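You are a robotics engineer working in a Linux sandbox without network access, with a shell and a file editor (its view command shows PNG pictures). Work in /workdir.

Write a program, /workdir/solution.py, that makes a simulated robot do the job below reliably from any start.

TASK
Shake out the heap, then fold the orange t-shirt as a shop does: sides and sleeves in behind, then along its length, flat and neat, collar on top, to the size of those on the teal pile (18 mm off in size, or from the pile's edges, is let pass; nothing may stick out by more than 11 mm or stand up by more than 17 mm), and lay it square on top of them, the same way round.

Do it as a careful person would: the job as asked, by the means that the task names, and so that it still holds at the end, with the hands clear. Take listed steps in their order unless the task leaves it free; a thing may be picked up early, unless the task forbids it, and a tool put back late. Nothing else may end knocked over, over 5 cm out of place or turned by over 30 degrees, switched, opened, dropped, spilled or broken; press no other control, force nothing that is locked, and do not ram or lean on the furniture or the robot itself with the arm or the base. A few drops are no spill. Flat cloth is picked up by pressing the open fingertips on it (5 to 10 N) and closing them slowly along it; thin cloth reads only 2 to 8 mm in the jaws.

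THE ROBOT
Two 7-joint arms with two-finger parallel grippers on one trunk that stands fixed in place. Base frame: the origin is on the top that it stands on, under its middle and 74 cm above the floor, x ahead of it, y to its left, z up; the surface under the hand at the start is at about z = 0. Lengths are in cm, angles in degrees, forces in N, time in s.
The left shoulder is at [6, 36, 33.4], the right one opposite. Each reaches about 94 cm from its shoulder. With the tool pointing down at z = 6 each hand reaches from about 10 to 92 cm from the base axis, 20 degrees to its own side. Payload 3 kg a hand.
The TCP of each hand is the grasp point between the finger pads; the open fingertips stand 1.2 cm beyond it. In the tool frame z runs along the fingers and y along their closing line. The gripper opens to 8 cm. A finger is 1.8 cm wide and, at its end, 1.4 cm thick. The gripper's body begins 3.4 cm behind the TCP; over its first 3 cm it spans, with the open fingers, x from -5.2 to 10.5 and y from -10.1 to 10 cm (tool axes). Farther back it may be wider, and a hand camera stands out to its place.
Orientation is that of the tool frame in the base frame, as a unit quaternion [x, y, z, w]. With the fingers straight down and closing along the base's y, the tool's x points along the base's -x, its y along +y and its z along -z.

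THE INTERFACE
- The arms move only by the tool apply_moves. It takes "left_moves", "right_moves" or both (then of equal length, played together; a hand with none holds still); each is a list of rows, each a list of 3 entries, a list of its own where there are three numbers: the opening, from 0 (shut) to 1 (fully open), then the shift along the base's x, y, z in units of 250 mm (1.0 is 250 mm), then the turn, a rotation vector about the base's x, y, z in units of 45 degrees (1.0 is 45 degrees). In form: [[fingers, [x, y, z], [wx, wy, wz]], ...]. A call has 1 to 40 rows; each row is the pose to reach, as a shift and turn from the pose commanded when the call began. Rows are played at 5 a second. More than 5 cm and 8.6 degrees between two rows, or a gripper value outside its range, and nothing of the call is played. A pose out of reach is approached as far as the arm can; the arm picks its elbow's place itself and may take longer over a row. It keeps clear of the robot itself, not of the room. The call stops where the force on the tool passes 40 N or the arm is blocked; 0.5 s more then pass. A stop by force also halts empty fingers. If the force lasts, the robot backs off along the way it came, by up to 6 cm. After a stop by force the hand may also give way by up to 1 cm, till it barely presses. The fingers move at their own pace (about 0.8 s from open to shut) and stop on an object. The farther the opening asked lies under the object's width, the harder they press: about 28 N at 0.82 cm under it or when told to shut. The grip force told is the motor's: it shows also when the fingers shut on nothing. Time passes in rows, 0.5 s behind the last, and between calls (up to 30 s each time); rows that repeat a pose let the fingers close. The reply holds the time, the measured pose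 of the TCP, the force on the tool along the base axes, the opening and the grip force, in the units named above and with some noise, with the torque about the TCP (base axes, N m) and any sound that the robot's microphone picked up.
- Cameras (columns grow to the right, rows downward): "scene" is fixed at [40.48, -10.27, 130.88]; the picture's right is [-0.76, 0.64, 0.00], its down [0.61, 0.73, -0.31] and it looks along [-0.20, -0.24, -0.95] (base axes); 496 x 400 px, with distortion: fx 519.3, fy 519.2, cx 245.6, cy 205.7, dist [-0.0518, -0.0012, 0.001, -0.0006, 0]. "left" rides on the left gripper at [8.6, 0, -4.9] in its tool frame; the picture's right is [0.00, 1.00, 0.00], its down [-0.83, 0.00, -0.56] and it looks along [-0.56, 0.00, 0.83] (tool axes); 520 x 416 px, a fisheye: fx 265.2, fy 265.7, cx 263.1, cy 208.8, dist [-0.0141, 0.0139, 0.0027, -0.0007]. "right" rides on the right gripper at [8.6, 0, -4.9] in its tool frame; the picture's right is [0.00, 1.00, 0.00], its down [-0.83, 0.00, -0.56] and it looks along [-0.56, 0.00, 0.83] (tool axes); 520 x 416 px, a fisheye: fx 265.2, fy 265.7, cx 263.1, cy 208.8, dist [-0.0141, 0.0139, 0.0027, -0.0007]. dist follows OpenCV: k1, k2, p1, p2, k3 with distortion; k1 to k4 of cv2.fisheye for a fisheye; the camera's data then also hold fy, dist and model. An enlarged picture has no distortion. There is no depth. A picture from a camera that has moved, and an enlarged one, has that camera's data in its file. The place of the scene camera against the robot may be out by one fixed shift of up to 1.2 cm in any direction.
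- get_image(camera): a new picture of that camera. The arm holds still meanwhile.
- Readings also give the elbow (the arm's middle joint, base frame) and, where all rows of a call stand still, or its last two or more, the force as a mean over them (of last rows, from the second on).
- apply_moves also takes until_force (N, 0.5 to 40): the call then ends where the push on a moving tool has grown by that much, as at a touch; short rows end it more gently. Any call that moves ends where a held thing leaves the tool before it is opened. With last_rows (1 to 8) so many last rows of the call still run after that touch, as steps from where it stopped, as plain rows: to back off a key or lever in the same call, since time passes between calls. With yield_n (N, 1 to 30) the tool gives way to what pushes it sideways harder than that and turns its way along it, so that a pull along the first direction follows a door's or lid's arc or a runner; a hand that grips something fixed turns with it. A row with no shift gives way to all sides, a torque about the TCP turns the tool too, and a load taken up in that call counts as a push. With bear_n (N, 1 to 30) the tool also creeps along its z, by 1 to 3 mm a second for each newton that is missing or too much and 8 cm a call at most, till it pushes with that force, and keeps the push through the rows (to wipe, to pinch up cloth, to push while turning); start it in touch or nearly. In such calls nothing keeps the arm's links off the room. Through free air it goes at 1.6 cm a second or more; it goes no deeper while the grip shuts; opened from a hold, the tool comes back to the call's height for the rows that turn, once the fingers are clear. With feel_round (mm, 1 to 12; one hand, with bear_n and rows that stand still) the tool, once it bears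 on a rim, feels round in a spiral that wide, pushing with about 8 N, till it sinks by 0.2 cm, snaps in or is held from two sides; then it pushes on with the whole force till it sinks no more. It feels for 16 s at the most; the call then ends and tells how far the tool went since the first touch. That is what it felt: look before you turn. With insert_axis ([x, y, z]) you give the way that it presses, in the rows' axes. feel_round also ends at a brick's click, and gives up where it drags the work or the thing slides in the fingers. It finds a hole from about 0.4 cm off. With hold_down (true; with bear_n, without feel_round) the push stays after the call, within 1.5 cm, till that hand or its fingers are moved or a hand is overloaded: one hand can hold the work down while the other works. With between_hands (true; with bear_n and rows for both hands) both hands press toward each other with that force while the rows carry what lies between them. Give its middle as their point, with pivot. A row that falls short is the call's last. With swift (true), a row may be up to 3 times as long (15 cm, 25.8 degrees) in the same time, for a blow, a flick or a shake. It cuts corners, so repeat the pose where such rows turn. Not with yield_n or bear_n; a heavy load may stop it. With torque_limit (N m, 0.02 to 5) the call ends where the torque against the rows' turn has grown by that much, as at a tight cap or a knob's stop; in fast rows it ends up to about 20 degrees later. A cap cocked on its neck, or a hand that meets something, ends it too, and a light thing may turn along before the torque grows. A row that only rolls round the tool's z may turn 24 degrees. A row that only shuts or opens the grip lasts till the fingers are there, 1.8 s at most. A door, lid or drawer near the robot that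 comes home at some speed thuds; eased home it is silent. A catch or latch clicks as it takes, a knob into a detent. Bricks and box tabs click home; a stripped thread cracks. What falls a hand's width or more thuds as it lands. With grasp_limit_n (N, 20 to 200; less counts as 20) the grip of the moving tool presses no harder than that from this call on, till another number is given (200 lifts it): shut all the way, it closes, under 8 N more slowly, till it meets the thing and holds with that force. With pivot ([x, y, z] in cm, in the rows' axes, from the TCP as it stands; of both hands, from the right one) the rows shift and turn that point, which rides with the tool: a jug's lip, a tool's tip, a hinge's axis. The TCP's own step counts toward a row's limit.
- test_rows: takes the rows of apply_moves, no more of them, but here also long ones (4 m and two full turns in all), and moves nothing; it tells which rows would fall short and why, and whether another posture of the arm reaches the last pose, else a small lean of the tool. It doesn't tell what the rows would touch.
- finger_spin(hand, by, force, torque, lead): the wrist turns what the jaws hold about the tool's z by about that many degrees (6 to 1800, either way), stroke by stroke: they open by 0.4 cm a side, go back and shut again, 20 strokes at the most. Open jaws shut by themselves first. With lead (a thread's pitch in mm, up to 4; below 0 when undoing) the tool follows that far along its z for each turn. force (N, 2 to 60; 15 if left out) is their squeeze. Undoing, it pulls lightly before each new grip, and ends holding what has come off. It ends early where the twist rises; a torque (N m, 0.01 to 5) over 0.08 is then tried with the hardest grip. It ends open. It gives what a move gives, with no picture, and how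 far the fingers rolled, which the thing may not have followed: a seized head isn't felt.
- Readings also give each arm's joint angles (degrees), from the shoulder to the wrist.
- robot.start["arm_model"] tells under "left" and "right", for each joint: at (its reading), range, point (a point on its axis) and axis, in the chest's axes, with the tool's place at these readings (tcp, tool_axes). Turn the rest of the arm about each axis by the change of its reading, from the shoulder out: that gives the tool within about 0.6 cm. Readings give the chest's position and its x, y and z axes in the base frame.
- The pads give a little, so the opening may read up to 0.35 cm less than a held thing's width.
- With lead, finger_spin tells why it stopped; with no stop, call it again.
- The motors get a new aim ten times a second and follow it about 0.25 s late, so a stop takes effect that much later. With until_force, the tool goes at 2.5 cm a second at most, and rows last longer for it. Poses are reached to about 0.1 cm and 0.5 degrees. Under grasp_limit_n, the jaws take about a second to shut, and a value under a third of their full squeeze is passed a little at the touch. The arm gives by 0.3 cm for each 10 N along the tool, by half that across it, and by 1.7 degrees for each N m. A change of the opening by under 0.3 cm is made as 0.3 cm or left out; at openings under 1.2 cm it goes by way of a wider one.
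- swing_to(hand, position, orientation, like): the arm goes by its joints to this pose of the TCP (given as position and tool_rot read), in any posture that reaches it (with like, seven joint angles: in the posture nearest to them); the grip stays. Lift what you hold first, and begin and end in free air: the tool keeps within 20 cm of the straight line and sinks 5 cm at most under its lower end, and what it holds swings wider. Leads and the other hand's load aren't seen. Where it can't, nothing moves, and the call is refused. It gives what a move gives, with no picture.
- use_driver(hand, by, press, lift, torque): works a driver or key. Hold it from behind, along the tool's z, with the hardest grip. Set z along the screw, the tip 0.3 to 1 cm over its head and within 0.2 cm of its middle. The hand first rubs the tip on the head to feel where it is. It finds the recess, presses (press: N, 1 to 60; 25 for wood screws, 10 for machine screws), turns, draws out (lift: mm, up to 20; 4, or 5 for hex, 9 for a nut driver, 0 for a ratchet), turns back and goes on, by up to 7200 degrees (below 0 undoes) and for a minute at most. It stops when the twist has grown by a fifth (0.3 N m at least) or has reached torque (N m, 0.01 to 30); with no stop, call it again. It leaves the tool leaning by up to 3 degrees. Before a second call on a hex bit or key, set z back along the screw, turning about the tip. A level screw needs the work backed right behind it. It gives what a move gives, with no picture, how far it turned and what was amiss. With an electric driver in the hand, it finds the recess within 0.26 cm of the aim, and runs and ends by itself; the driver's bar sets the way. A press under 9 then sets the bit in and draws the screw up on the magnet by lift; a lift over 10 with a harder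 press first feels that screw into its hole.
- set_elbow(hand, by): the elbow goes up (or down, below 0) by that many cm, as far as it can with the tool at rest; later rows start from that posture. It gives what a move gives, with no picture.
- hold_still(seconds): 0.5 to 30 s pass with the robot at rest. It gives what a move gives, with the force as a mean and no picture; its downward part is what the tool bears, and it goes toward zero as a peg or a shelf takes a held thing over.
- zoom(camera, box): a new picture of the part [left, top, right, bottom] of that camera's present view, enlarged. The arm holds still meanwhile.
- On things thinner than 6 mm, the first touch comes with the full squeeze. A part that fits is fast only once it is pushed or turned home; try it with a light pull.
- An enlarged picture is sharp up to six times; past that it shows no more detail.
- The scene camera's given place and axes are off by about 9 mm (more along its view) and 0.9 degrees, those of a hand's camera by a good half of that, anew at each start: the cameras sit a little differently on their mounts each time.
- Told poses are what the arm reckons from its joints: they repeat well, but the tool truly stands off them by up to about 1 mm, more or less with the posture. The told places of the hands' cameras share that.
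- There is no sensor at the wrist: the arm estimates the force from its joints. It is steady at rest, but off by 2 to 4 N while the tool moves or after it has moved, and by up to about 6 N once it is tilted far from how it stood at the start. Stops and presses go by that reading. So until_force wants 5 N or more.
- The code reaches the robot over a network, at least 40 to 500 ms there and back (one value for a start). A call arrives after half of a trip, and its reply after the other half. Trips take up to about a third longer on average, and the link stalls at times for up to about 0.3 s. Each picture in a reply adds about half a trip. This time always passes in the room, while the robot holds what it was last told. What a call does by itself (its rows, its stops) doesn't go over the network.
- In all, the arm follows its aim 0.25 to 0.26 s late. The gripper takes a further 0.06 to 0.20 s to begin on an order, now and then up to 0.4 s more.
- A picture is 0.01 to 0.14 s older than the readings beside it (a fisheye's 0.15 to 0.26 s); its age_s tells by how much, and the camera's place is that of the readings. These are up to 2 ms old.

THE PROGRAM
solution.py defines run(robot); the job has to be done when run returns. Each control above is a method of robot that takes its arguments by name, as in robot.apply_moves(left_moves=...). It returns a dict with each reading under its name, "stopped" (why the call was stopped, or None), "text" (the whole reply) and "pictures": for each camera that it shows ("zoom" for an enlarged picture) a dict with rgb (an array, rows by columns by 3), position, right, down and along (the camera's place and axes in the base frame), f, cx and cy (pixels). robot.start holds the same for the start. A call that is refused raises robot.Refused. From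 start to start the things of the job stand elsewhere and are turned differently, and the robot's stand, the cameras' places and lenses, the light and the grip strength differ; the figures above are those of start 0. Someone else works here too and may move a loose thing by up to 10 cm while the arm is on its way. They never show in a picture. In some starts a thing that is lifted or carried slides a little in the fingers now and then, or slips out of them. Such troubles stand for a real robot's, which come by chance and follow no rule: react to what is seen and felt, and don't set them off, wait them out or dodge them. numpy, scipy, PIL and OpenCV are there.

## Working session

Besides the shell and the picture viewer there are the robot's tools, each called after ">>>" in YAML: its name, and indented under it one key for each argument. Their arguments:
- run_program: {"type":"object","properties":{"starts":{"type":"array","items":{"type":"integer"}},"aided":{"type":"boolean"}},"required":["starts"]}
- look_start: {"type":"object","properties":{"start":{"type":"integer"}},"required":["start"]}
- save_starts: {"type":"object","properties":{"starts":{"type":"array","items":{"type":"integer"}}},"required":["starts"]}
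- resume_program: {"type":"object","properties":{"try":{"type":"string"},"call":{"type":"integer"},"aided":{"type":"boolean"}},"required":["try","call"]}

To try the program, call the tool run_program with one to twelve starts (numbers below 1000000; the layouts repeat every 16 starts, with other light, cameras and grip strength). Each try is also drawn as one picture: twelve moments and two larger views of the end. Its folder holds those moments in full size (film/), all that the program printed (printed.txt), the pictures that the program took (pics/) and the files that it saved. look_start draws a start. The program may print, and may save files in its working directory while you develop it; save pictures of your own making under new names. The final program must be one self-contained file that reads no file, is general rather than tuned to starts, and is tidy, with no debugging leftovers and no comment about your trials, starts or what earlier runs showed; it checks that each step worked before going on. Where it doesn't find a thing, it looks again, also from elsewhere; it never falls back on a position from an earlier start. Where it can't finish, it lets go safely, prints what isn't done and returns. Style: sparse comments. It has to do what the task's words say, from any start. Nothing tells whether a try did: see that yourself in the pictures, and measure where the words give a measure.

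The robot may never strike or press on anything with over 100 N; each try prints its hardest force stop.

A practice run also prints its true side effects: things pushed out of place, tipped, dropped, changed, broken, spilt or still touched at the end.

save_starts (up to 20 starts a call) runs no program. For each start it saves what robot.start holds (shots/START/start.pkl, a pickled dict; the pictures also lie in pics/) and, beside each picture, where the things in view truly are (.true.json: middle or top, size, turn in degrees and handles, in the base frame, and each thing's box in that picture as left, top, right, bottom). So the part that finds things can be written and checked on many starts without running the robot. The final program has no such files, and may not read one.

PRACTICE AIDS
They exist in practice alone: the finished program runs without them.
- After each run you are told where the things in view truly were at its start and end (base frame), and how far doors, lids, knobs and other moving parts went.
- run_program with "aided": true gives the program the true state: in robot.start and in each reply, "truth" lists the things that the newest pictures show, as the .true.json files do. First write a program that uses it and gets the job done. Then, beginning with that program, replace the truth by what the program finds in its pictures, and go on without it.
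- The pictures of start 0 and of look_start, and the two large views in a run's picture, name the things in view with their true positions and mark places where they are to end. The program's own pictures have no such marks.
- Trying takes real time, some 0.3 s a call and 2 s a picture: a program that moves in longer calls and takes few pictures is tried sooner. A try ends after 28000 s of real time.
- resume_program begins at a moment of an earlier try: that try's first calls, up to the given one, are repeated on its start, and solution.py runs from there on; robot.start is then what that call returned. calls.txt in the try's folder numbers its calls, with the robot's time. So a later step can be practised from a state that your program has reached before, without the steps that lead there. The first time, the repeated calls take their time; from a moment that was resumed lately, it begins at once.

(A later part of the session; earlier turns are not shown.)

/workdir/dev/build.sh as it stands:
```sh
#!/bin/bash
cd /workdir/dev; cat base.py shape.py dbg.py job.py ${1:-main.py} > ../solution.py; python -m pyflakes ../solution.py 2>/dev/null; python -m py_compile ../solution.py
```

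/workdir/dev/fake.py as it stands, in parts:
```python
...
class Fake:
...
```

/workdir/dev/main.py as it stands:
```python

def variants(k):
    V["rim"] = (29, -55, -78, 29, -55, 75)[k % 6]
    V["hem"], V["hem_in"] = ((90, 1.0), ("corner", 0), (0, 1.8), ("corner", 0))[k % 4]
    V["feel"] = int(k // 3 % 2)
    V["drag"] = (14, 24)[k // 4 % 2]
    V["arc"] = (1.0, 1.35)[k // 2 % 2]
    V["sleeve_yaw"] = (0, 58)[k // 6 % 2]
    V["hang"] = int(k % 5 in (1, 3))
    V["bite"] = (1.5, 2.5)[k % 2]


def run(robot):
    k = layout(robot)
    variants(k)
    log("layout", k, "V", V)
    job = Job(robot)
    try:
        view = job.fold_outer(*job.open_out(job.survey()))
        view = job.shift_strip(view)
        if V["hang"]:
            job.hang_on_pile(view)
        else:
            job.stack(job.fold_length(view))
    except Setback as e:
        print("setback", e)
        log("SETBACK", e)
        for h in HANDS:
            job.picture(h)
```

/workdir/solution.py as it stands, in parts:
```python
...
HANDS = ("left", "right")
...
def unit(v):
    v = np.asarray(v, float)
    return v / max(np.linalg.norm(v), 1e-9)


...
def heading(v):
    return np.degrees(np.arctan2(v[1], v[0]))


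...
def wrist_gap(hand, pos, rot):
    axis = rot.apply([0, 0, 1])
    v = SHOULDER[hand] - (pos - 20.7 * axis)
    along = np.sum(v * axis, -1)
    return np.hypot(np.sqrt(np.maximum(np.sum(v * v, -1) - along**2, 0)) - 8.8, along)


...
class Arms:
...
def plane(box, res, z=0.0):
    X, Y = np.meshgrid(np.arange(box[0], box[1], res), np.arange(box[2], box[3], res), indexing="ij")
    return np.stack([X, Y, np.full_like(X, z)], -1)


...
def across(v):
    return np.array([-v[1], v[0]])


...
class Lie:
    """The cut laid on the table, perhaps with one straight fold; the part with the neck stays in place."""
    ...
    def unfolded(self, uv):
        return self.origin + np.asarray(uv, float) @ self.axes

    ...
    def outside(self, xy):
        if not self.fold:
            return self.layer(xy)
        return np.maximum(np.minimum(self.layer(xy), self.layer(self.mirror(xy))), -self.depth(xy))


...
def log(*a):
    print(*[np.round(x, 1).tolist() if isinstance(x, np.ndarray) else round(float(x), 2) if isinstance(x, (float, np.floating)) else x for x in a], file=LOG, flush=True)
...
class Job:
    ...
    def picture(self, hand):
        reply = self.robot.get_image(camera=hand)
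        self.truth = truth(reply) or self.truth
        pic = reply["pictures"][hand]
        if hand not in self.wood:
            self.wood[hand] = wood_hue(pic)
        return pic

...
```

```bash
cd /workdir; cat > dev/smoke.py <<'E'
import sys,os; sys.path.insert(0,'/workdir/dev'); os.makedirs('/tmp/w',exist_ok=True); os.chdir('/tmp/w')
import fake, numpy as np, types
ns={}; exec(open('/workdir/solution.py').read(),ns); S=types.SimpleNamespace(**ns)
P=S.plane(S.BOX,S.RES); xy=P[...,:2]
def mk(mask):
    v=types.SimpleNamespace(xy=xy); top=(xy[...,0]<52.3)&(xy[...,1]<71)&(xy[...,1]>-88)
    v.pile=(abs(xy[...,0]-32)<12)&(abs(xy[...,1]+9)<11); v.shirt=mask&top; v.table=top&~mask&~v.pile; return v
def lie(q): return S.Lie(q).outside(xy.reshape(-1,2)).reshape(xy.shape[:2])<0
def rect(x0,x1,y0,y1): return (xy[...,0]>x0)&(xy[...,0]<x1)&(xy[...,1]>y0)&(xy[...,1]<y1)
L=S.Lie([27,33,132,1,0]); a,b=L.unfolded([[27.3,11.5],[-16.6,47.4]]); n=S.across(S.unit(b-a)); n*=np.sign(n@(L.origin-a))
STAGE=dict(survey=rect(16,36,-55,-38),spread=rect(33,43,18,45),diag=lie([27,33,132,1,0,S.heading(n),(a-L.q[:2])@n]),lay_open=lie([33,38,88,1,0]),flip=lie([28.5,38,83,1,0,-7,-10.3]),
  fold_outer=rect(19,40,14,61),shift_strip=rect(28,48,9,56),fold_length=rect(28,48,7,31))
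cur=['survey']
def wrap(name):
    f=getattr(S.Job,name)
    def g(self,*a,**k):
        cur[0]=name; r=f(self,*a,**k)
        if name=='spread': cur[0]='diag'
        return r
    setattr(S.Job,name,g)
for k in STAGE:
    if hasattr(S.Job,k): wrap(k)
def view(self,*h,z=0,**k):
    self.shots=[(self.robot.start['pictures']['left'],0)]; return mk(STAGE[cur[0]])
S.Job.view=view; S.Job.hang_length=lambda s,w:53; S.Job.face_up=lambda s,*a:True
play=S.Arms.play
def checked(self,paths,**kw):
    for h,p in paths.items():
        gaps=[S.wrist_gap(h,q,r) for q,r,g in p]; tilt=max(np.degrees(np.arccos(-r.apply([0,0,1])[2])) for q,r,g in p)
        if min(gaps)<24.5 or max(gaps)>70.2 or tilt>39: print('  reach',cur[0],h,np.round(p[-1][0],1),round(min(gaps),1),round(max(gaps),1),'tilt',round(tilt))
    return play(self,paths,**kw)
S.Arms.play=checked
for k in map(int,sys.argv[1:] or [0]):
    ns['layout']=lambda r:k; cur[0]='survey'
    r=fake.Fake(0); ns['run'](r); print(k,'time',round(r.r['time_s']))
E
python - <<'E'
s=open('/workdir/dev/main.py').read()
s=s.replace('''        for h in HANDS:
            job.picture(h)
''','''        for h in HANDS:
            job.picture(h)
    except Exception:
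        import traceback
        print("CRASH")
        log(traceback.format_exc())
''')
open('/workdir/dev/main.py','w').write(s)
E
dev/build.sh; time python dev/smoke.py 0 1 2 3 7 15; grep -v -E "^(pinch|lifted|    joints)" /tmp/w/log.txt | cut -c1-200
```

```text
0 time 179
1 time 164
2 time 181
3 time 176
7 time 181
15 time 193
layout 0 V {'taut': 1.2, 'hem': 90, 'hem_in': 1.0, 'sleeve_in': 2.5, 'sleeve_yaw': 0, 'arc': 1.0, 'short': 3.3, 'bite': 1.5, 'beyond': 1.0, 'inset': 3.8, 'roll': 15, 'feel': 0, 'drop': 4.2, 'drag': 14
front 52.2 pile left 1.8
spread from right [34.4, -39.0] (np.float64(29.000000000000014), 11)
length 53
tail [37.9, 44.4] [37.9, 42.6]
span 50
spread real 0 sim 33.0 L [49.0, 61.0, 45.0] 0.4 [0.0, 0.0, 0.0] R [49.0, 11.0, 45.0] 0.4 [0.0, 0.0, 0.0] 
laid real 0 sim 41.0 L [22.0, 60.7, 2.8] 0.4 [0.0, 0.0, 0.0] R [16.5, 11.0, 2.8] 0.4 [0.0, 0.0, 0.0] 
lie [27.0, 33.0, 132.0, 1.0, 0.0, -8.7, -7.8] miss 0.0
side 1 [28.6, 10.3] [38.0, 33.6] True [12.8, -18.6]
side -1 [49.4, 29.0] [23.5, 59.3] True [30.5, 0.4]
open grips [49.4, 29.0] [24.4, 58.8] [-14.0, 5.8] {'right': (np.float64(41.98575814522766), -3), 'left': (np.float64(-100.0), -8)}
span 36.57
spread real 1 sim 58.4 L [49.0, 57.3, 45.0] 0.4 [0.0, 0.0, 0.0] R [49.0, 20.8, 45.0] 0.4 [0.0, 0.0, 0.0] 
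laid real 1 sim 66.2 L [17.5, 57.3, 2.8] 0.4 [0.0, 0.0, 0.0] R [19.5, 20.8, 2.8] 0.4 [0.0, 0.0, 0.0] 
far half [32.9, 38.0, 87.8, 1.0, -0.0] miss 0.0
corner [50.3, 60.9] [-16.5, 47.3]
flip grips [42.6, 18.2] [43.9, 60.4] {'right': (np.float64(88.20116444580407), 0), 'left': (np.float64(-1.798835554195918), 0)}
span 41.42
spread real 2 sim 82.8 L [49.0, 60.9, 45.0] 0.4 [0.0, 0.0, 0.0] R [49.0, 19.5, 45.0] 0.4 [0.0, 0.0, 0.0] 
laid real 2 sim 90.8 L [20.5, 60.6, 2.8] 0.4 [0.0, 0.0, 0.0] R [15.5, 19.5, 2.8] 0.4 [0.0, 0.0, 0.0] 
half folded [28.5, 38.0, 83.0, 1.0, 0.0, -7.0, -10.3] miss 0.0 fold at [10.3, 10.3]
sleeve [48.7, 22.0] [-22.0, 10.3] 32.29 hem [46.6, 58.6] [-15.5, 46.4] 25.76
outer real 3 sim 107.2 L [37.5, 59.7, 3.2] 0.4 [0.0, 0.0, 0.0] R [27.8, 24.6, 3.2] 0.4 [0.0, 0.0, 0.0] 
strip widths 21.0 21.0 length 46.8 heading 90.0 ends [29.4, 14.0] [29.4, 60.8]
slid real 3 sim 121.2 L [44.0, 46.3, 3.0] 5.6 [0.0, 0.0, 0.0] R [44.0, 15.3, 3.0] 5.6 [0.0, 0.0, 0.0] 
shifted widths 20.0 20.0 length 46.8 heading 90.0 ends [37.9, 9.0] [37.9, 55.8]
swing real 3 sim 126.2 L [50.0, 33.0, 18.0] 8.0 [0.0, 0.0, 0.0] R [38.0, -38.0, 38.0] 8.0 [0.0, 0.0, 0.0] 
swing real 3 sim 126.2 L [50.0, 33.0, 18.0] 8.0 [0.0, 0.0, 0.0] R [34.0, 12.0, 20.0] 8.0 [0.0, 0.0, 0.0] 
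hem [[30.2, 30.8], [45.6, 30.8]]
folded real 3 sim 140.2 L [45.6, 27.5, 3.6] 0.4 [0.0, 0.0, 0.0] R [30.2, 27.5, 3.6] 0.4 [0.0, 0.0, 0.0] 
bundle 20.0 20.0 23.8 90.0
pile [31.9, -9.1] [21.8, 23.8] 90.0
swing real 3 sim 153.2 L [50.0, 33.0, 18.0] 8.0 [0.0, 0.0, 0.0] R [30.0, -60.0, 40.0] 8.0 [0.0, 0.0, 0.0] 
swing real 3 sim 153.2 L [50.0, 33.0, 18.0] 8.0 [0.0, 0.0, 0.0] R [34.0, 12.0, 20.0] 8.0 [0.0, 0.0, 0.0] 
over real 3 sim 167.0 L [45.1, -1.4, 30.0] 0.4 [0.0, 0.0, 0.0] R [45.1, -16.8, 30.0] 0.4 [0.0, 0.0, 0.0] 
stacked real 3 sim 171.6 L [23.5, -1.4, 8.3] 0.4 [0.0, 0.0, 0.0] R [23.5, -16.8, 8.3] 0.4 [0.0, 0.0, 0.0] 
layout 1 V {'taut': 1.2, 'hem': 'corner', 'hem_in': 0, 'sleeve_in': 2.5, 'sleeve_yaw': 0, 'arc': 1.0, 'short': 3.3, 'bite': 2.5, 'beyond': 1.0, 'inset': 3.8, 'roll': 15, 'feel': 0, 'drop': 4.2, 'drag'
front 52.2 pile left 1.8
spread from right [34.9, -53.7] (np.float64(-55.0), 10)
length 53
tail [37.9, 44.4] [37.9, 42.6]
span 50
spread real 3 sim 33.8 L [49.0, 61.0, 45.0] 0.4 [0.0, 0.0, 0.0] R [49.0, 11.0, 45.0] 0.4 [0.0, 0.0, 0.0] 
laid real 3 sim 41.8 L [22.0, 60.7, 2.8] 0.4 [0.0, 0.0, 0.0] R [16.5, 11.0, 2.8] 0.4 [0.0, 0.0, 0.0] 
lie [27.0, 33.0, 132.0, 1.0, 0.0, -8.7, -7.8] miss 0.0
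side 1 [28.6, 10.3] [38.0, 33.6] True [12.8, -18.6]
side -1 [49.4, 29.0] [23.5, 59.3] True [30.5, 0.4]
open grips [49.4, 29.0] [24.4, 58.8] [-14.0, 5.8] {'right': (np.float64(41.98575814522766), -3), 'left': (np.float64(-100.0), -8)}
span 36.57
spread real 4 sim 59.2 L [49.0, 57.3, 45.0] 0.4 [0.0, 0.0, 0.0] R [49.0, 20.8, 45.0] 0.4 [0.0, 0.0, 0.0] 
laid real 4 sim 67.0 L [17.5, 57.3, 2.8] 0.4 [0.0, 0.0, 0.0] R [19.5, 20.8, 2.8] 0.4 [0.0, 0.0, 0.0] 
far half [32.9, 38.0, 87.8, 1.0, -0.0] miss 0.0
corner [50.3, 60.9] [-16.5, 47.3]
flip grips [42.6, 18.2] [49.4, 60.0] {'right': (np.float64(88.20116444580407), 0), 'left': (np.float64(-91.79883555419593), 0)}
span 43.05
spread real 4 sim 83.6 L [49.0, 62.5, 45.0] 0.4 [0.0, 0.0, 0.0] R [49.0, 19.5, 45.0] 0.4 [0.0, 0.0, 0.0] 
laid real 4 sim 91.6 L [16.5, 62.5, 2.8] 0.4 [0.0, 0.0, 0.0] R [15.5, 19.5, 2.8] 0.4 [0.0, 0.0, 0.0] 
half folded [28.5, 38.0, 83.0, 1.0, 0.0, -7.0, -10.3] miss 0.0 fold at [10.3, 10.3]
sleeve [48.7, 22.0] [-22.0, 10.3] 32.29 hem [46.6, 58.6] [-15.5, 46.4] 25.76
outer real 5 sim 110.2 L [37.5, 59.7, 3.2] 0.4 [0.0, 0.0, 0.0] R [27.8, 24.6, 3.2] 0.4 [0.0, 0.0, 0.0] 
strip widths 21.0 21.0 length 46.8 heading 90.0 ends [29.4, 14.0] [29.4, 60.8]
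slid real 5 sim 124.2 L [44.0, 46.3, 3.0] 5.6 [0.0, 0.0, 0.0] R [44.0, 15.3, 3.0] 5.6 [0.0, 0.0, 0.0] 
shifted widths 20.0 20.0 length 46.8 heading 90.0 ends [37.9, 9.0] [37.9, 55.8]
pile [31.9, -9.1] [21.8, 23.8] 90.0
swing real 5 sim 132.2 L [50.0, 33.0, 18.0] 8.0 [0.0, 0.0, 0.0] R [30.0, -60.0, 40.0] 8.0 [0.0, 0.0, 0.0] 
swing real 5 sim 132.2 L [50.0, 33.0, 18.0] 8.0 [0.0, 0.0, 0.0] R [34.0, 12.0, 20.0] 8.0 [0.0, 0.0, 0.0] 
over real 5 sim 147.4 L [22.2, -1.4, 53.9] 0.4 [0.0, 0.0, 0.0] R [22.2, -16.8, 53.9] 0.4 [0.0, 0.0, 0.0] 
stacked real 5 sim 156.2 L [23.5, -1.4, 8.3] 0.4 [0.0, 0.0, 0.0] R [23.5, -16.8, 8.3] 0.4 [0.0, 0.0, 0.0] 
layout 2 V {'taut': 1.2, 'hem': 0, 'hem_in': 1.8, 'sleeve_in': 2.5, 'sleeve_yaw': 0, 'arc': 1.35, 'short': 3.3, 'bite': 1.5, 'beyond': 1.0, 'inset': 3.8, 'roll': 15, 'feel': 0, 'drop': 4.2, 'drag': 14
front 52.2 pile left 1.8
spread from right [35.5, -53.4] (np.float64(-78.0), 10)
length 53
tail [37.9, 44.4] [37.9, 42.6]
span 50
spread real 5 sim 35.0 L [49.0, 61.0, 45.0] 0.4 [0.0, 0.0, 0.0] R [49.0, 11.0, 45.0] 0.4 [0.0, 0.0, 0.0] 
laid real 5 sim 43.0 L [22.0, 60.7, 2.8] 0.4 [0.0, 0.0, 0.0] R [16.5, 11.0, 2.8] 0.4 [0.0, 0.0, 0.0] 
lie [27.0, 33.0, 132.0, 1.0, 0.0, -8.7, -7.8] miss 0.0
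side 1 [28.6, 10.3] [38.0, 33.6] True [12.8, -18.6]
side -1 [49.4, 29.0] [23.5, 59.3] True [30.5, 0.4]
open grips [49.4, 29.0] [24.4, 58.8] [-14.0, 5.8] {'right': (np.float64(41.98575814522766), -3), 'left': (np.float64(-100.0), -8)}
span 36.57
spread real 6 sim 60.4 L [49.0, 57.3, 45.0] 0.4 [0.0, 0.0, 0.0] R [49.0, 20.8, 45.0] 0.4 [0.0, 0.0, 0.0] 
laid real 6 sim 68.2 L [17.5, 57.3, 2.8] 0.4 [0.0, 0.0, 0.0] R [19.5, 20.8, 2.8] 0.4 [0.0, 0.0, 0.0] 
far half [32.9, 38.0, 87.8, 1.0, -0.0] miss 0.0
corner [50.3, 60.9] [-16.5, 47.3]
flip grips [42.6, 18.2] [43.9, 59.6] {'right': (np.float64(88.20116444580407), 0), 'left': (np.float64(-91.79883555419593), 0)}
span 42.62
spread real 7 sim 84.8 L [49.0, 62.1, 45.0] 0.4 [0.0, 0.0, 0.0] R [49.0, 19.5, 45.0] 0.4 [0.0, 0.0, 0.0] 
laid real 7 sim 92.8 L [20.5, 61.8, 2.8] 0.4 [0.0, 0.0, 0.0] R [15.5, 19.5, 2.8] 0.4 [0.0, 0.0, 0.0] 
half folded [28.5, 38.0, 83.0, 1.0, 0.0, -7.0, -10.3] miss 0.0 fold at [10.3, 10.3]
sleeve [48.7, 22.0] [-22.0, 10.3] 32.29 hem [46.6, 58.6] [-15.5, 46.4] 25.76
outer real 7 sim 109.4 L [37.5, 59.7, 3.2] 0.4 [0.0, 0.0, 0.0] R [27.8, 24.6, 3.2] 0.4 [0.0, 0.0, 0.0] 
strip widths 21.0 21.0 length 46.8 heading 90.0 ends [29.4, 14.0] [29.4, 60.8]
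slid real 7 sim 123.4 L [44.0, 46.3, 3.0] 5.6 [0.0, 0.0, 0.0] R [44.0, 15.3, 3.0] 5.6 [0.0, 0.0, 0.0] 
shifted widths 20.0 20.0 length 46.8 heading 90.0 ends [37.9, 9.0] [37.9, 55.8]
swing real 7 sim 128.4 L [50.0, 33.0, 18.0] 8.0 [0.0, 0.0, 0.0] R [38.0, -38.0, 38.0] 8.0 [0.0, 0.0, 0.0] 
swing real 7 sim 128.4 L [50.0, 33.0, 18.0] 8.0 [0.0, 0.0, 0.0] R [34.0, 12.0, 20.0] 8.0 [0.0, 0.0, 0.0] 
hem [[30.2, 30.8], [45.6, 30.8]]
folded real 7 sim 142.4 L [45.6, 27.5, 3.6] 0.4 [0.0, 0.0, 0.0] R [30.2, 27.5, 3.6] 0.4 [0.0, 0.0, 0.0] 
bundle 20.0 20.0 23.8 90.0
pile [31.9, -9.1] [21.8, 23.8] 90.0
swing real 7 sim 155.4 L [50.0, 33.0, 18.0] 8.0 [0.0, 0.0, 0.0] R [30.0, -60.0, 40.0] 8.0 [0.0, 0.0, 0.0] 
swing real 7 sim 155.4 L [50.0, 33.0, 18.0] 8.0 [0.0, 0.0, 0.0] R [34.0, 12.0, 20.0] 8.0 [0.0, 0.0, 0.0] 
over real 8 sim 169.2 L [45.1, -1.4, 30.0] 0.4 [0.0, 0.0, 0.0] R [45.1, -16.8, 30.0] 0.4 [0.0, 0.0, 0.0] 
stacked real 8 sim 173.8 L [23.5, -1.4, 8.3] 0.4 [0.0, 0.0, 0.0] R [23.5, -16.8, 8.3] 0.4 [0.0, 0.0, 0.0] 
layout 3 V {'taut': 1.2, 'hem': 'corner', 'hem_in': 0, 'sleeve_in': 2.5, 'sleeve_yaw': 0, 'arc': 1.35, 'short': 3.3, 'bite': 2.5, 'beyond': 1.0, 'inset': 3.8, 'roll': 15, 'feel': 1, 'drop': 4.2, 'drag
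front 52.2 pile left 1.8
spread from right [34.4, -39.0] (np.float64(29.000000000000014), 11)
length 53
tail [37.9, 44.4] [37.9, 42.6]
span 50
spread real 8 sim 32.8 L [49.0, 56.0, 45.0] 0.4 [0.0, 0.0, 0.0] R [49.0, 11.0, 45.0] 0.4 [0.0, 0.0, 0.0] 
taut 55.0 real 8 sim 37.6 L [49.0, 66.0, 45.0] 0.4 [0.0, 0.0, 0.0] R [49.0, 11.0, 45.0] 0.4 [0.0, 0.0, 0.0] 
laid real 8 sim 46.6 L [22.0, 64.5, 2.8] 0.4 [0.0, 0.0, 0.0] R [16.5, 11.0, 2.8] 0.4 [0.0, 0.0, 0.0] 
lie [27.0, 33.0, 132.0, 1.0, 0.0, -8.7, -7.8] miss 0.0
side 1 [28.6, 10.3] [38.0, 33.6] True [12.8, -18.6]
side -1 [49.4, 29.0] [23.5, 59.3] True [30.5, 0.4]
open grips [49.4, 29.0] [24.4, 58.8] [-14.0, 5.8] {'right': (np.float64(41.98575814522766), -3), 'left': (np.float64(-100.0), -8)}
span 36.57
spread real 9 sim 63.8 L [49.0, 54.8, 45.0] 0.4 [0.0, 0.0, 0.0] R [49.0, 20.8, 45.0] 0.4 [0.0, 0.0, 0.0] 
taut 39.1 real 9 sim 66.6 L [49.0, 59.8, 45.0] 0.4 [0.0, 0.0, 0.0] R [49.0, 20.8, 45.0] 0.4 [0.0, 0.0, 0.0] 
laid real 9 sim 75.4 L [17.5, 58.6, 2.8] 0.4 [0.0, 0.0, 0.0] R [19.5, 20.8, 2.8] 0.4 [0.0, 0.0, 0.0] 
far half [32.9, 38.0, 87.8, 1.0, -0.0] miss 0.0
corner [50.3, 60.9] [-16.5, 47.3]
flip grips [42.6, 18.2] [49.4, 60.0] {'right': (np.float64(88.20116444580407), 0), 'left': (np.float64(-91.79883555419593), 0)}
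span 43.05
spread real 9 sim 92.0 L [49.0, 60.0, 45.0] 0.4 [0.0, 0.0, 0.0] R [49.0, 19.5, 45.0] 0.4 [0.0, 0.0, 0.0] 
taut 45.5 real 9 sim 94.8 L [49.0, 65.0, 45.0] 0.4 [0.0, 0.0, 0.0] R [49.0, 19.5, 45.0] 0.4 [0.0, 0.0, 0.0] 
laid real 9 sim 103.8 L [16.5, 63.8, 2.8] 0.4 [0.0, 0.0, 0.0] R [15.5, 19.5, 2.8] 0.4 [0.0, 0.0, 0.0] 
half folded [28.5, 38.0, 83.0, 1.0, 0.0, -7.0, -10.3] miss 0.0 fold at [10.3, 10.3]
sleeve [48.7, 22.0] [-22.0, 10.3] 32.29 hem [46.6, 58.6] [-15.5, 46.4] 25.76
outer real 10 sim 122.6 L [37.5, 59.7, 3.2] 0.4 [0.0, 0.0, 0.0] R [27.8, 24.6, 3.2] 0.4 [0.0, 0.0, 0.0] 
strip widths 21.0 21.0 length 46.8 heading 90.0 ends [29.4, 14.0] [29.4, 60.8]
slid real 10 sim 136.6 L [44.0, 46.3, 3.0] 5.6 [0.0, 0.0, 0.0] R [44.0, 15.3, 3.0] 5.6 [0.0, 0.0, 0.0] 
shifted widths 20.0 20.0 length 46.8 heading 90.0 ends [37.9, 9.0] [37.9, 55.8]
pile [31.9, -9.1] [21.8, 23.8] 90.0
swing real 10 sim 144.6 L [50.0, 33.0, 18.0] 8.0 [0.0, 0.0, 0.0] R [30.0, -60.0, 40.0] 8.0 [0.0, 0.0, 0.0] 
swing real 10 sim 144.6 L [50.0, 33.0, 18.0] 8.0 [0.0, 0.0, 0.0] R [34.0, 12.0, 20.0] 8.0 [0.0, 0.0, 0.0] 
over real 10 sim 159.8 L [22.2, -1.4, 53.9] 0.4 [0.0, 0.0, 0.0] R [22.2, -16.8, 53.9] 0.4 [0.0, 0.0, 0.0] 
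stacked real 10 sim 168.6 L [23.5, -1.4, 8.3] 0.4 [0.0, 0.0, 0.0] R [23.5, -16.8, 8.3] 0.4 [0.0, 0.0, 0.0] 
layout 7 V {'taut': 1.2, 'hem': 'corner', 'hem_in': 0, 'sleeve_in': 2.5, 'sleeve_yaw': 58, 'arc': 1.35, 'short': 3.3, 'bite': 2.5, 'beyond': 1.0, 'inset': 3.8, 'roll': 15, 'feel': 0, 'drop': 4.2, 'dra
front 52.2 pile left 1.8
spread from right [34.9, -53.7] (np.float64(-55.0), 10)
length 53
tail [37.9, 44.4] [37.9, 42.6]
span 50
spread real 10 sim 33.8 L [49.0, 61.0, 45.0] 0.4 [0.0, 0.0, 0.0] R [49.0, 11.0, 45.0] 0.4 [0.0, 0.0, 0.0] 
laid real 10 sim 41.2 L [22.0, 60.7, 2.8] 0.4 [0.0, 0.0, 0.0] R [16.5, 11.0, 2.8] 0.4 [0.0, 0.0, 0.0] 
lie [27.0, 33.0, 132.0, 1.0, 0.0, -8.7, -7.8] miss 0.0
side 1 [28.6, 10.3] [38.0, 33.6] True [12.8, -18.6]
side -1 [49.4, 29.0] [23.5, 59.3] True [30.5, 0.4]
open grips [49.4, 29.0] [24.4, 58.8] [-14.0, 5.8] {'right': (np.float64(41.98575814522766), -3), 'left': (np.float64(-100.0), -8)}
span 36.57
spread real 11 sim 58.6 L [49.0, 57.3, 45.0] 0.4 [0.0, 0.0, 0.0] R [49.0, 20.8, 45.0] 0.4 [0.0, 0.0, 0.0] 
laid real 12 sim 66.0 L [17.5, 57.3, 2.8] 0.4 [0.0, 0.0, 0.0] R [19.5, 20.8, 2.8] 0.4 [0.0, 0.0, 0.0] 
far half [32.9, 38.0, 87.8, 1.0, -0.0] miss 0.0
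corner [50.3, 60.9] [-16.5, 47.3]
flip grips [42.6, 18.2] [49.4, 60.0] {'right': (np.float64(88.20116444580407), 0), 'left': (np.float64(-91.79883555419593), 0)}
span 43.05
spread real 12 sim 82.6 L [49.0, 62.5, 45.0] 0.4 [0.0, 0.0, 0.0] R [49.0, 19.5, 45.0] 0.4 [0.0, 0.0, 0.0] 
laid real 12 sim 90.2 L [16.5, 62.5, 2.8] 0.4 [0.0, 0.0, 0.0] R [15.5, 19.5, 2.8] 0.4 [0.0, 0.0, 0.0] 
half folded [28.5, 38.0, 83.0, 1.0, 0.0, -7.0, -10.3] miss 0.0 fold at [10.3, 10.3]
sleeve [48.7, 22.0] [-22.0, 10.3] 32.29 hem [46.6, 58.6] [-15.5, 46.4] 25.76
outer real 13 sim 109.0 L [37.5, 59.7, 3.2] 0.4 [0.0, 0.0, 0.0] R [27.8, 24.6, 3.2] 0.4 [0.0, 0.0, 0.0] 
strip widths 21.0 21.0 length 46.8 heading 90.0 ends [29.4, 14.0] [29.4, 60.8]
slid real 13 sim 123.0 L [44.0, 46.3, 3.0] 5.6 [0.0, 0.0, 0.0] R [44.0, 15.3, 3.0] 5.6 [0.0, 0.0, 0.0] 
shifted widths 20.0 20.0 length 46.8 heading 90.0 ends [37.9, 9.0] [37.9, 55.8]
swing real 13 sim 128.0 L [50.0, 33.0, 18.0] 8.0 [0.0, 0.0, 0.0] R [38.0, -38.0, 38.0] 8.0 [0.0, 0.0, 0.0] 
swing real 13 sim 128.0 L [50.0, 33.0, 18.0] 8.0 [0.0, 0.0, 0.0] R [34.0, 12.0, 20.0] 8.0 [0.0, 0.0, 0.0] 
hem [[30.2, 30.8], [45.6, 30.8]]
folded real 13 sim 142.0 L [45.6, 27.5, 3.6] 0.4 [0.0, 0.0, 0.0] R [30.2, 27.5, 3.6] 0.4 [0.0, 0.0, 0.0] 
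bundle 20.0 20.0 23.8 90.0
pile [31.9, -9.1] [21.8, 23.8] 90.0
swing real 13 sim 155.0 L [50.0, 33.0, 18.0] 8.0 [0.0, 0.0, 0.0] R [30.0, -60.0, 40.0] 8.0 [0.0, 0.0, 0.0] 
swing real 13 sim 155.0 L [50.0, 33.0, 18.0] 8.0 [0.0, 0.0, 0.0] R [34.0, 12.0, 20.0] 8.0 [0.0, 0.0, 0.0] 
over real 13 sim 168.8 L [45.1, -1.4, 30.0] 0.4 [0.0, 0.0, 0.0] R [45.1, -16.8, 30.0] 0.4 [0.0, 0.0, 0.0] 
stacked real 13 sim 173.4 L [23.5, -1.4, 8.3] 0.4 [0.0, 0.0, 0.0] R [23.5, -16.8, 8.3] 0.4 [0.0, 0.0, 0.0] 
layout 15 V {'taut': 1.2, 'hem': 'corner', 'hem_in': 0, 'sleeve_in': 2.5, 'sleeve_yaw': 0, 'arc': 1.35, 'short': 3.3, 'bite': 2.5, 'beyond': 1.0, 'inset': 3.8, 'roll': 15, 'feel': 1, 'drop': 4.2, 'dra
front 52.2 pile left 1.8
spread from right [34.4, -39.0] (np.float64(29.000000000000014), 11)
length 53
tail [37.9, 44.4] [37.9, 42.6]
span 50
spread real 14 sim 32.8 L [49.0, 56.0, 45.0] 0.4 [0.0, 0.0, 0.0] R [49.0, 11.0, 45.0] 0.4 [0.0, 0.0, 0.0] 
taut 55.0 real 14 sim 37.6 L [49.0, 66.0, 45.0] 0.4 [0.0, 0.0, 0.0] R [49.0, 11.0, 45.0] 0.4 [0.0, 0.0, 0.0] 
laid real 14 sim 46.0 L [22.0, 64.5, 2.8] 0.4 [0.0, 0.0, 0.0] R [16.5, 11.0, 2.8] 0.4 [0.0, 0.0, 0.0] 
lie [27.0, 33.0, 132.0, 1.0, 0.0, -8.7, -7.8] miss 0.0
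side 1 [28.6, 10.3] [38.0, 33.6] True [12.8, -18.6]
side -1 [49.4, 29.0] [23.5, 59.3] True [30.5, 0.4]
open grips [49.4, 29.0] [24.4, 58.8] [-14.0, 5.8] {'right': (np.float64(41.98575814522766), -3), 'left': (np.float64(-100.0), -8)}
span 36.57
spread real 15 sim 63.2 L [49.0, 54.8, 45.0] 0.4 [0.0, 0.0, 0.0] R [49.0, 20.8, 45.0] 0.4 [0.0, 0.0, 0.0] 
taut 39.1 real 15 sim 66.0 L [49.0, 59.8, 45.0] 0.4 [0.0, 0.0, 0.0] R [49.0, 20.8, 45.0] 0.4 [0.0, 0.0, 0.0] 
laid real 15 sim 74.4 L [17.5, 58.6, 2.8] 0.4 [0.0, 0.0, 0.0] R [19.5, 20.8, 2.8] 0.4 [0.0, 0.0, 0.0] 
far half [32.9, 38.0, 87.8, 1.0, -0.0] miss 0.0
corner [50.3, 60.9] [-16.5, 47.3]
flip grips [42.6, 18.2] [49.4, 60.0] {'right': (np.float64(88.20116444580407), 0), 'left': (np.float64(-91.79883555419593), 0)}
span 43.05
spread real 15 sim 91.0 L [49.0, 60.0, 45.0] 0.4 [0.0, 0.0, 0.0] R [49.0, 19.5, 45.0] 0.4 [0.0, 0.0, 0.0] 
taut 45.5 real 15 sim 93.8 L [49.0, 65.0, 45.0] 0.4 [0.0, 0.0, 0.0] R [49.0, 19.5, 45.0] 0.4 [0.0, 0.0, 0.0] 
laid real 15 sim 102.4 L [16.5, 63.8, 2.8] 0.4 [0.0, 0.0, 0.0] R [15.5, 19.5, 2.8] 0.4 [0.0, 0.0, 0.0] 
half folded [28.5, 38.0, 83.0, 1.0, 0.0, -7.0, -10.3] miss 0.0 fold at [10.3, 10.3]
sleeve [48.7, 22.0] [-22.0, 10.3] 32.29 hem [46.6, 58.6] [-15.5, 46.4] 25.76
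outer real 16 sim 121.2 L [37.5, 59.7, 3.2] 0.4 [0.0, 0.0, 0.0] R [27.8, 24.6, 3.2] 0.4 [0.0, 0.0, 0.0] 
strip widths 21.0 21.0 length 46.8 heading 90.0 ends [29.4, 14.0] [29.4, 60.8]
slid real 16 sim 135.2 L [44.0, 46.3, 3.0] 5.6 [0.0, 0.0, 0.0] R [44.0, 15.3, 3.0] 5.6 [0.0, 0.0, 0.0] 
shifted widths 20.0 20.0 length 46.8 heading 90.0 ends [37.9, 9.0] [37.9, 55.8]
swing real 16 sim 140.2 L [50.0, 33.0, 18.0] 8.0 [0.0, 0.0, 0.0] R [38.0, -38.0, 38.0] 8.0 [0.0, 0.0, 0.0] 
swing real 16 sim 140.2 L [50.0, 33.0, 18.0] 8.0 [0.0, 0.0, 0.0] R [34.0, 12.0, 20.0] 8.0 [0.0, 0.0, 0.0] 
hem [[30.2, 30.8], [45.6, 30.8]]
folded real 16 sim 154.2 L [45.6, 27.5, 3.6] 0.4 [0.0, 0.0, 0.0] R [30.2, 27.5, 3.6] 0.4 [0.0, 0.0, 0.0] 
bundle 20.0 20.0 23.8 90.0
pile [31.9, -9.1] [21.8, 23.8] 90.0
swing real 16 sim 167.2 L [50.0, 33.0, 18.0] 8.0 [0.0, 0.0, 0.0] R [30.0, -60.0, 40.0] 8.0 [0.0, 0.0, 0.0] 
swing real 16 sim 167.2 L [50.0, 33.0, 18.0] 8.0 [0.0, 0.0, 0.0] R [34.0, 12.0, 20.0] 8.0 [0.0, 0.0, 0.0] 
over real 16 sim 181.0 L [45.1, -1.4, 30.0] 0.4 [0.0, 0.0, 0.0] R [45.1, -16.8, 30.0] 0.4 [0.0, 0.0, 0.0] 
stacked real 16 sim 185.6 L [23.5, -1.4, 8.3] 0.4 [0.0, 0.0, 0.0] R [23.5, -16.8, 8.3] 0.4 [0.0, 0.0, 0.0] /workdir/dev/smoke.py:29: RuntimeWarning: invalid value encountered in arccos
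  gaps=[S.wrist_gap(h,q,r) for q,r,g in p]; tilt=max(np.degrees(np.arccos(-r.apply([0,0,1])[2])) for q,r,g in p)

real	0m17.960s
user	0m19.794s
sys	0m0.264s
```

>>> run_program:
  starts: [0,1,2,3,4,5,6,7,8,9,10,11]
  aided: true

```text
start 0: the program ran to its end; ended at 190 s after 72 calls; force stops 0; side effects: none; picture: runs/017_start0/film.png
truly, at the start (base frame, cm): orange t-shirt middle [26.2, -45.4, 3.6], its own corners (two of the hem, then the upper outer ends) [[26.6, -38.1, 0.3], [28.3, -46.6, 2.0], [16.1, -47.0, 0.1], [33.9, -40.0, 0.1]], the middle of its top edge [21.4, -54.7, 0.3], 17% lying open; folded teal t-shirt middle [32.2, -9.6, 3.1], turned 72.0 degrees; folded teal t-shirt middle [31.2, -9.7, 1.0], turned 69.0 degrees
truly, at the end (base frame, cm): orange t-shirt middle [29.1, 35.3, 0.9], its own corners (two of the hem, then the upper outer ends) [[18.9, 56.2, 1.1], [32.2, 57.9, 0.2], [49.6, 27.4, 0.1], [29.7, 21.4, 0.9]], the middle of its top edge [24.1, 15.6, 0.2], 56% lying open
setback the shirt would not lie flat

start 1: the program ran to its end; ended at 159 s after 56 calls; force stops 0; side effects: tee is still touched; picture: runs/017_start1/film.png
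truly, at the start (base frame, cm): orange t-shirt middle [26.2, -45.4, 3.6], its own corners (two of the hem, then the upper outer ends) [[26.6, -38.1, 0.3], [28.3, -46.6, 2.0], [16.1, -47.0, 0.1], [33.9, -40.0, 0.1]], the middle of its top edge [21.4, -54.7, 0.3], 17% lying open; folded teal t-shirt middle [32.4, -6.4, 3.1], turned 115.0 degrees; folded teal t-shirt middle [31.6, -7.3, 1.0], turned 112.0 degrees
truly, at the end (base frame, cm): orange t-shirt middle [27.3, 37.4, 0.9], its own corners (two of the hem, then the upper outer ends) [[26.6, 61.8, 0.7], [34.5, 62.3, 2.4], [23.6, 25.8, 3.3], [30.3, 25.6, 0.7]], the middle of its top edge [28.6, 15.2, 0.3], 49% lying open; folded teal t-shirt middle [32.4, -6.4, 3.1], turned 115.0 degrees; folded teal t-shirt middle [31.6, -7.3, 1.0], turned 112.0 degrees
setback a place was out of reach

start 2: the program ran to its end; ended at 50 s after 23 calls; force stops 1, the hardest at 44 N; side effects: tee is still touched; picture: runs/017_start2/film.png
truly, at the start (base frame, cm): orange t-shirt middle [26.2, -45.4, 3.6], its own corners (two of the hem, then the upper outer ends) [[26.6, -38.1, 0.3], [28.3, -46.6, 2.0], [16.1, -47.0, 0.1], [33.9, -40.0, 0.1]], the middle of its top edge [21.4, -54.7, 0.3], 17% lying open; folded teal t-shirt middle [28.8, -6.2, 3.1], turned 95.0 degrees; folded teal t-shirt middle [27.6, -7.0, 1.0], turned 93.0 degrees
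truly, at the end (base frame, cm): orange t-shirt middle [22.2, 18.7, 1.0], its own corners (two of the hem, then the upper outer ends) [[20.5, 47.2, 0.7], [42.6, 28.0, 0.2], [31.9, 12.6, 1.4], [30.0, 16.0, 0.5]], the middle of its top edge [21.1, 11.5, 3.2], 44% lying open; folded teal t-shirt middle [28.8, -6.2, 3.1], turned 95.0 degrees; folded teal t-shirt middle [27.6, -7.0, 1.0], turned 93.0 degrees
setback stopped in row 1 (left hand): the force on the tool passed its limit at 44 N (the readings are from after the stop); the commanded pose is now the measured one

start 3: the program ran to its end; ended at 167 s after 63 calls; force stops 0; side effects: none; picture: runs/017_start3/film.png
truly, at the start (base frame, cm): orange t-shirt middle [26.2, -45.4, 3.6], its own corners (two of the hem, then the upper outer ends) [[26.6, -38.1, 0.3], [28.3, -46.6, 2.0], [16.1, -47.0, 0.1], [33.9, -40.0, 0.1]], the middle of its top edge [21.4, -54.7, 0.3], 17% lying open; folded teal t-shirt middle [33.7, -15.7, 3.1], turned 91.0 degrees; folded teal t-shirt middle [32.9, -16.2, 1.0], turned 88.0 degrees
truly, at the end (base frame, cm): orange t-shirt middle [28.3, 29.8, 1.1], its own corners (two of the hem, then the upper outer ends) [[13.9, 55.7, 1.1], [31.3, 30.6, 2.6], [40.2, 8.7, 1.3], [26.4, 20.9, 1.6]], the middle of its top edge [35.1, 14.6, 1.2], 38% lying open; folded teal t-shirt middle [33.7, -15.7, 3.1], turned 91.0 degrees; folded teal t-shirt middle [32.9, -16.2, 1.0], turned 88.0 degrees
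setback the shirt would not lie flat

start 4: the program ran to its end; ended at 245 s after 94 calls; force stops 1, the hardest at 40 N; side effects: tee is still touched; picture: runs/017_start4/film.png
truly, at the start (base frame, cm): orange t-shirt middle [26.2, -45.4, 3.6], its own corners (two of the hem, then the upper outer ends) [[26.6, -38.1, 0.3], [28.3, -46.6, 2.0], [16.1, -47.0, 0.1], [33.9, -40.0, 0.1]], the middle of its top edge [21.4, -54.7, 0.3], 17% lying open; folded teal t-shirt middle [31.5, -8.3, 3.1], turned 75.0 degrees
truly, at the end (base frame, cm): orange t-shirt middle [26.9, 37.2, 0.7], its own corners (two of the hem, then the upper outer ends) [[25.8, 61.2, 0.6], [34.7, 62.5, 2.3], [25.9, 25.6, 3.2], [29.3, 22.8, 0.6]], the middle of its top edge [27.0, 15.5, 0.2], 52% lying open; folded teal t-shirt middle [31.5, -8.3, 3.1], turned 75.0 degrees; folded teal t-shirt middle [30.6, -8.2, 1.0], turned 72.0 degrees
setback a place was out of reach

start 5: the program ran to its end; ended at 74 s after 29 calls; force stops 0; side effects: none; picture: runs/017_start5/film.png
truly, at the start (base frame, cm): orange t-shirt middle [26.2, -45.4, 3.6], its own corners (two of the hem, then the upper outer ends) [[26.6, -38.1, 0.3], [28.3, -46.6, 2.0], [16.1, -47.0, 0.1], [33.9, -40.0, 0.1]], the middle of its top edge [21.4, -54.7, 0.3], 17% lying open; folded teal t-shirt middle [32.0, -5.3, 3.1], turned 78.0 degrees; folded teal t-shirt middle [31.1, -5.0, 1.0], turned 76.0 degrees
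truly, at the end (base frame, cm): orange t-shirt middle [25.3, 29.0, 0.7], its own corners (two of the hem, then the upper outer ends) [[36.1, 4.2, 0.3], [48.0, 32.2, 1.2], [21.3, 57.0, 0.8], [28.0, 22.7, 0.9]], the middle of its top edge [28.4, 36.9, 1.5], 58% lying open; folded teal t-shirt middle [32.0, -5.3, 3.1], turned 78.0 degrees; folded teal t-shirt middle [31.1, -5.0, 1.0], turned 76.0 degrees
setback a place was out of reach

start 6: the program ran to its end; ended at 189 s after 71 calls; force stops 2, the hardest at 40 N; side effects: tee is still touched; picture: runs/017_start6/film.png
truly, at the start (base frame, cm): orange t-shirt middle [26.2, -45.4, 3.6], its own corners (two of the hem, then the upper outer ends) [[26.6, -38.1, 0.3], [28.3, -46.6, 2.0], [16.1, -47.0, 0.1], [33.9, -40.0, 0.1]], the middle of its top edge [21.4, -54.7, 0.3], 17% lying open; folded teal t-shirt middle [32.5, -4.5, 3.1], turned 107.0 degrees; folded teal t-shirt middle [31.5, -5.8, 1.0], turned 104.0 degrees
truly, at the end (base frame, cm): orange t-shirt middle [30.1, 35.9, 0.7], its own corners (two of the hem, then the upper outer ends) [[35.2, 60.6, 0.7], [40.5, 59.5, 0.9], [29.8, 24.3, 1.9], [30.6, 21.1, 0.8]], the middle of its top edge [24.4, 15.0, 0.2], 48% lying open; folded teal t-shirt middle [32.5, -4.5, 3.1], turned 107.0 degrees; folded teal t-shirt middle [31.5, -5.8, 1.0], turned 104.0 degrees
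setback a place was out of reach

start 7: the program ran to its end; ended at 42 s after 20 calls; force stops 0; side effects: tee is still touched; picture: runs/017_start7/film.png
truly, at the start (base frame, cm): orange t-shirt middle [26.2, -45.4, 3.6], its own corners (two of the hem, then the upper outer ends) [[26.6, -38.1, 0.3], [28.3, -46.6, 2.0], [16.1, -47.0, 0.1], [33.9, -40.0, 0.1]], the middle of its top edge [21.4, -54.7, 0.3], 17% lying open; folded teal t-shirt middle [33.7, -8.3, 3.1], turned 92.0 degrees; folded teal t-shirt middle [32.8, -8.8, 1.0], turned 90.0 degrees
truly, at the end (base frame, cm): orange t-shirt middle [46.6, 54.8, 24.9], its own corners (two of the hem, then the upper outer ends) [[49.8, 55.0, 13.6], [50.1, 59.7, 33.3], [48.4, 56.8, 24.8], [38.5, 45.4, 5.1]], the middle of its top edge [56.3, 49.0, 16.2], 14% lying open
setback stopped in row 7 (right hand): the held thing left the tool; the commanded pose is now the measured one

start 8: the program ran to its end; ended at 68 s after 28 calls; force stops 1, the hardest at 40 N; side effects: tee is still touched; picture: runs/017_start8/film.png
truly, at the start (base frame, cm): orange t-shirt middle [26.2, -45.4, 3.6], its own corners (two of the hem, then the upper outer ends) [[26.6, -38.1, 0.3], [28.3, -46.6, 2.0], [16.1, -47.0, 0.1], [33.9, -40.0, 0.1]], the middle of its top edge [21.4, -54.7, 0.3], 17% lying open; folded teal t-shirt middle [29.1, -6.9, 3.1], turned 117.0 degrees; folded teal t-shirt middle [28.4, -7.7, 1.0], turned 114.0 degrees
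truly, at the end (base frame, cm): orange t-shirt middle [24.1, 20.9, 0.8], its own corners (two of the hem, then the upper outer ends) [[22.3, 48.9, 0.2], [40.9, 34.9, 0.5], [33.9, 5.3, 0.1], [38.5, 18.1, 0.9]], the middle of its top edge [22.0, 8.7, 2.8], 49% lying open; folded teal t-shirt middle [27.6, -8.0, 3.1], turned 105.0 degrees; folded teal t-shirt middle [28.3, -10.2, 1.0], turned 110.0 degrees
setback stopped in row 6 (right hand): the force on the tool passed its limit at 40 N (the readings are from after the stop); the commanded pose is now the measured one

start 9: the program ran to its end; ended at 150 s after 49 calls; force stops 0; side effects: tee is still touched; picture: runs/017_start9/film.png
truly, at the start (base frame, cm): orange t-shirt middle [26.2, -45.4, 3.6], its own corners (two of the hem, then the upper outer ends) [[26.6, -38.1, 0.3], [28.3, -46.6, 2.0], [16.1, -47.0, 0.1], [33.9, -40.0, 0.1]], the middle of its top edge [21.4, -54.7, 0.3], 17% lying open; folded teal t-shirt middle [27.8, -6.1, 3.1], turned 111.0 degrees; folded teal t-shirt middle [27.0, -7.2, 1.0], turned 108.0 degrees
truly, at the end (base frame, cm): orange t-shirt middle [29.8, 36.9, 0.6], its own corners (two of the hem, then the upper outer ends) [[17.9, 63.0, 2.3], [47.8, 60.2, 0.2], [52.7, 22.3, 0.6], [27.5, 26.9, 1.1]], the middle of its top edge [25.1, 15.0, 0.2], 80% lying open; folded teal t-shirt middle [27.8, -6.1, 3.1], turned 111.0 degrees; folded teal t-shirt middle [27.0, -7.2, 1.0], turned 108.0 degrees
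setback stopped in row 27 (right hand): the arm was blocked (arm near the robot's body); the commanded pose is now the measured one

start 10: the program ran to its end; ended at 205 s after 78 calls; force stops 0; side effects: none; picture: runs/017_start10/film.png
truly, at the start (base frame, cm): orange t-shirt middle [26.2, -45.4, 3.6], its own corners (two of the hem, then the upper outer ends) [[26.6, -38.1, 0.3], [28.3, -46.6, 2.0], [16.1, -47.0, 0.1], [33.9, -40.0, 0.1]], the middle of its top edge [21.4, -54.7, 0.3], 17% lying open; folded teal t-shirt middle [29.6, -9.3, 3.1], turned 78.0 degrees; folded teal t-shirt middle [28.7, -9.0, 1.0], turned 75.0 degrees
truly, at the end (base frame, cm): orange t-shirt middle [28.0, 35.0, 1.1], its own corners (two of the hem, then the upper outer ends) [[21.8, 56.4, 0.2], [21.0, 55.2, 1.6], [30.2, 22.4, 0.7], [53.1, 30.4, 0.3]], the middle of its top edge [28.7, 15.5, 0.2], 56% lying open
setback the shirt would not lie flat

start 11: the program ran to its end; ended at 225 s after 82 calls; force stops 0; side effects: tee is still touched; picture: runs/017_start11/film.png
truly, at the start (base frame, cm): orange t-shirt middle [26.2, -45.4, 3.6], its own corners (two of the hem, then the upper outer ends) [[26.6, -38.1, 0.3], [28.3, -46.6, 2.0], [16.1, -47.0, 0.1], [33.9, -40.0, 0.1]], the middle of its top edge [21.4, -54.7, 0.3], 17% lying open; folded teal t-shirt middle [30.3, -5.4, 3.1], turned 116.0 degrees; folded teal t-shirt middle [29.6, -6.2, 1.0], turned 113.0 degrees
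truly, at the end (base frame, cm): orange t-shirt middle [24.5, 37.7, 1.3], its own corners (two of the hem, then the upper outer ends) [[28.1, 60.9, 0.6], [32.5, 61.0, 1.6], [23.3, 26.3, 7.7], [29.7, 26.3, 0.9]], the middle of its top edge [24.2, 16.0, 0.2], 43% lying open; folded teal t-shirt middle [30.3, -5.4, 3.1], turned 116.0 degrees; folded teal t-shirt middle [29.6, -6.2, 1.0], turned 113.0 degrees
setback a place was out of reach
```

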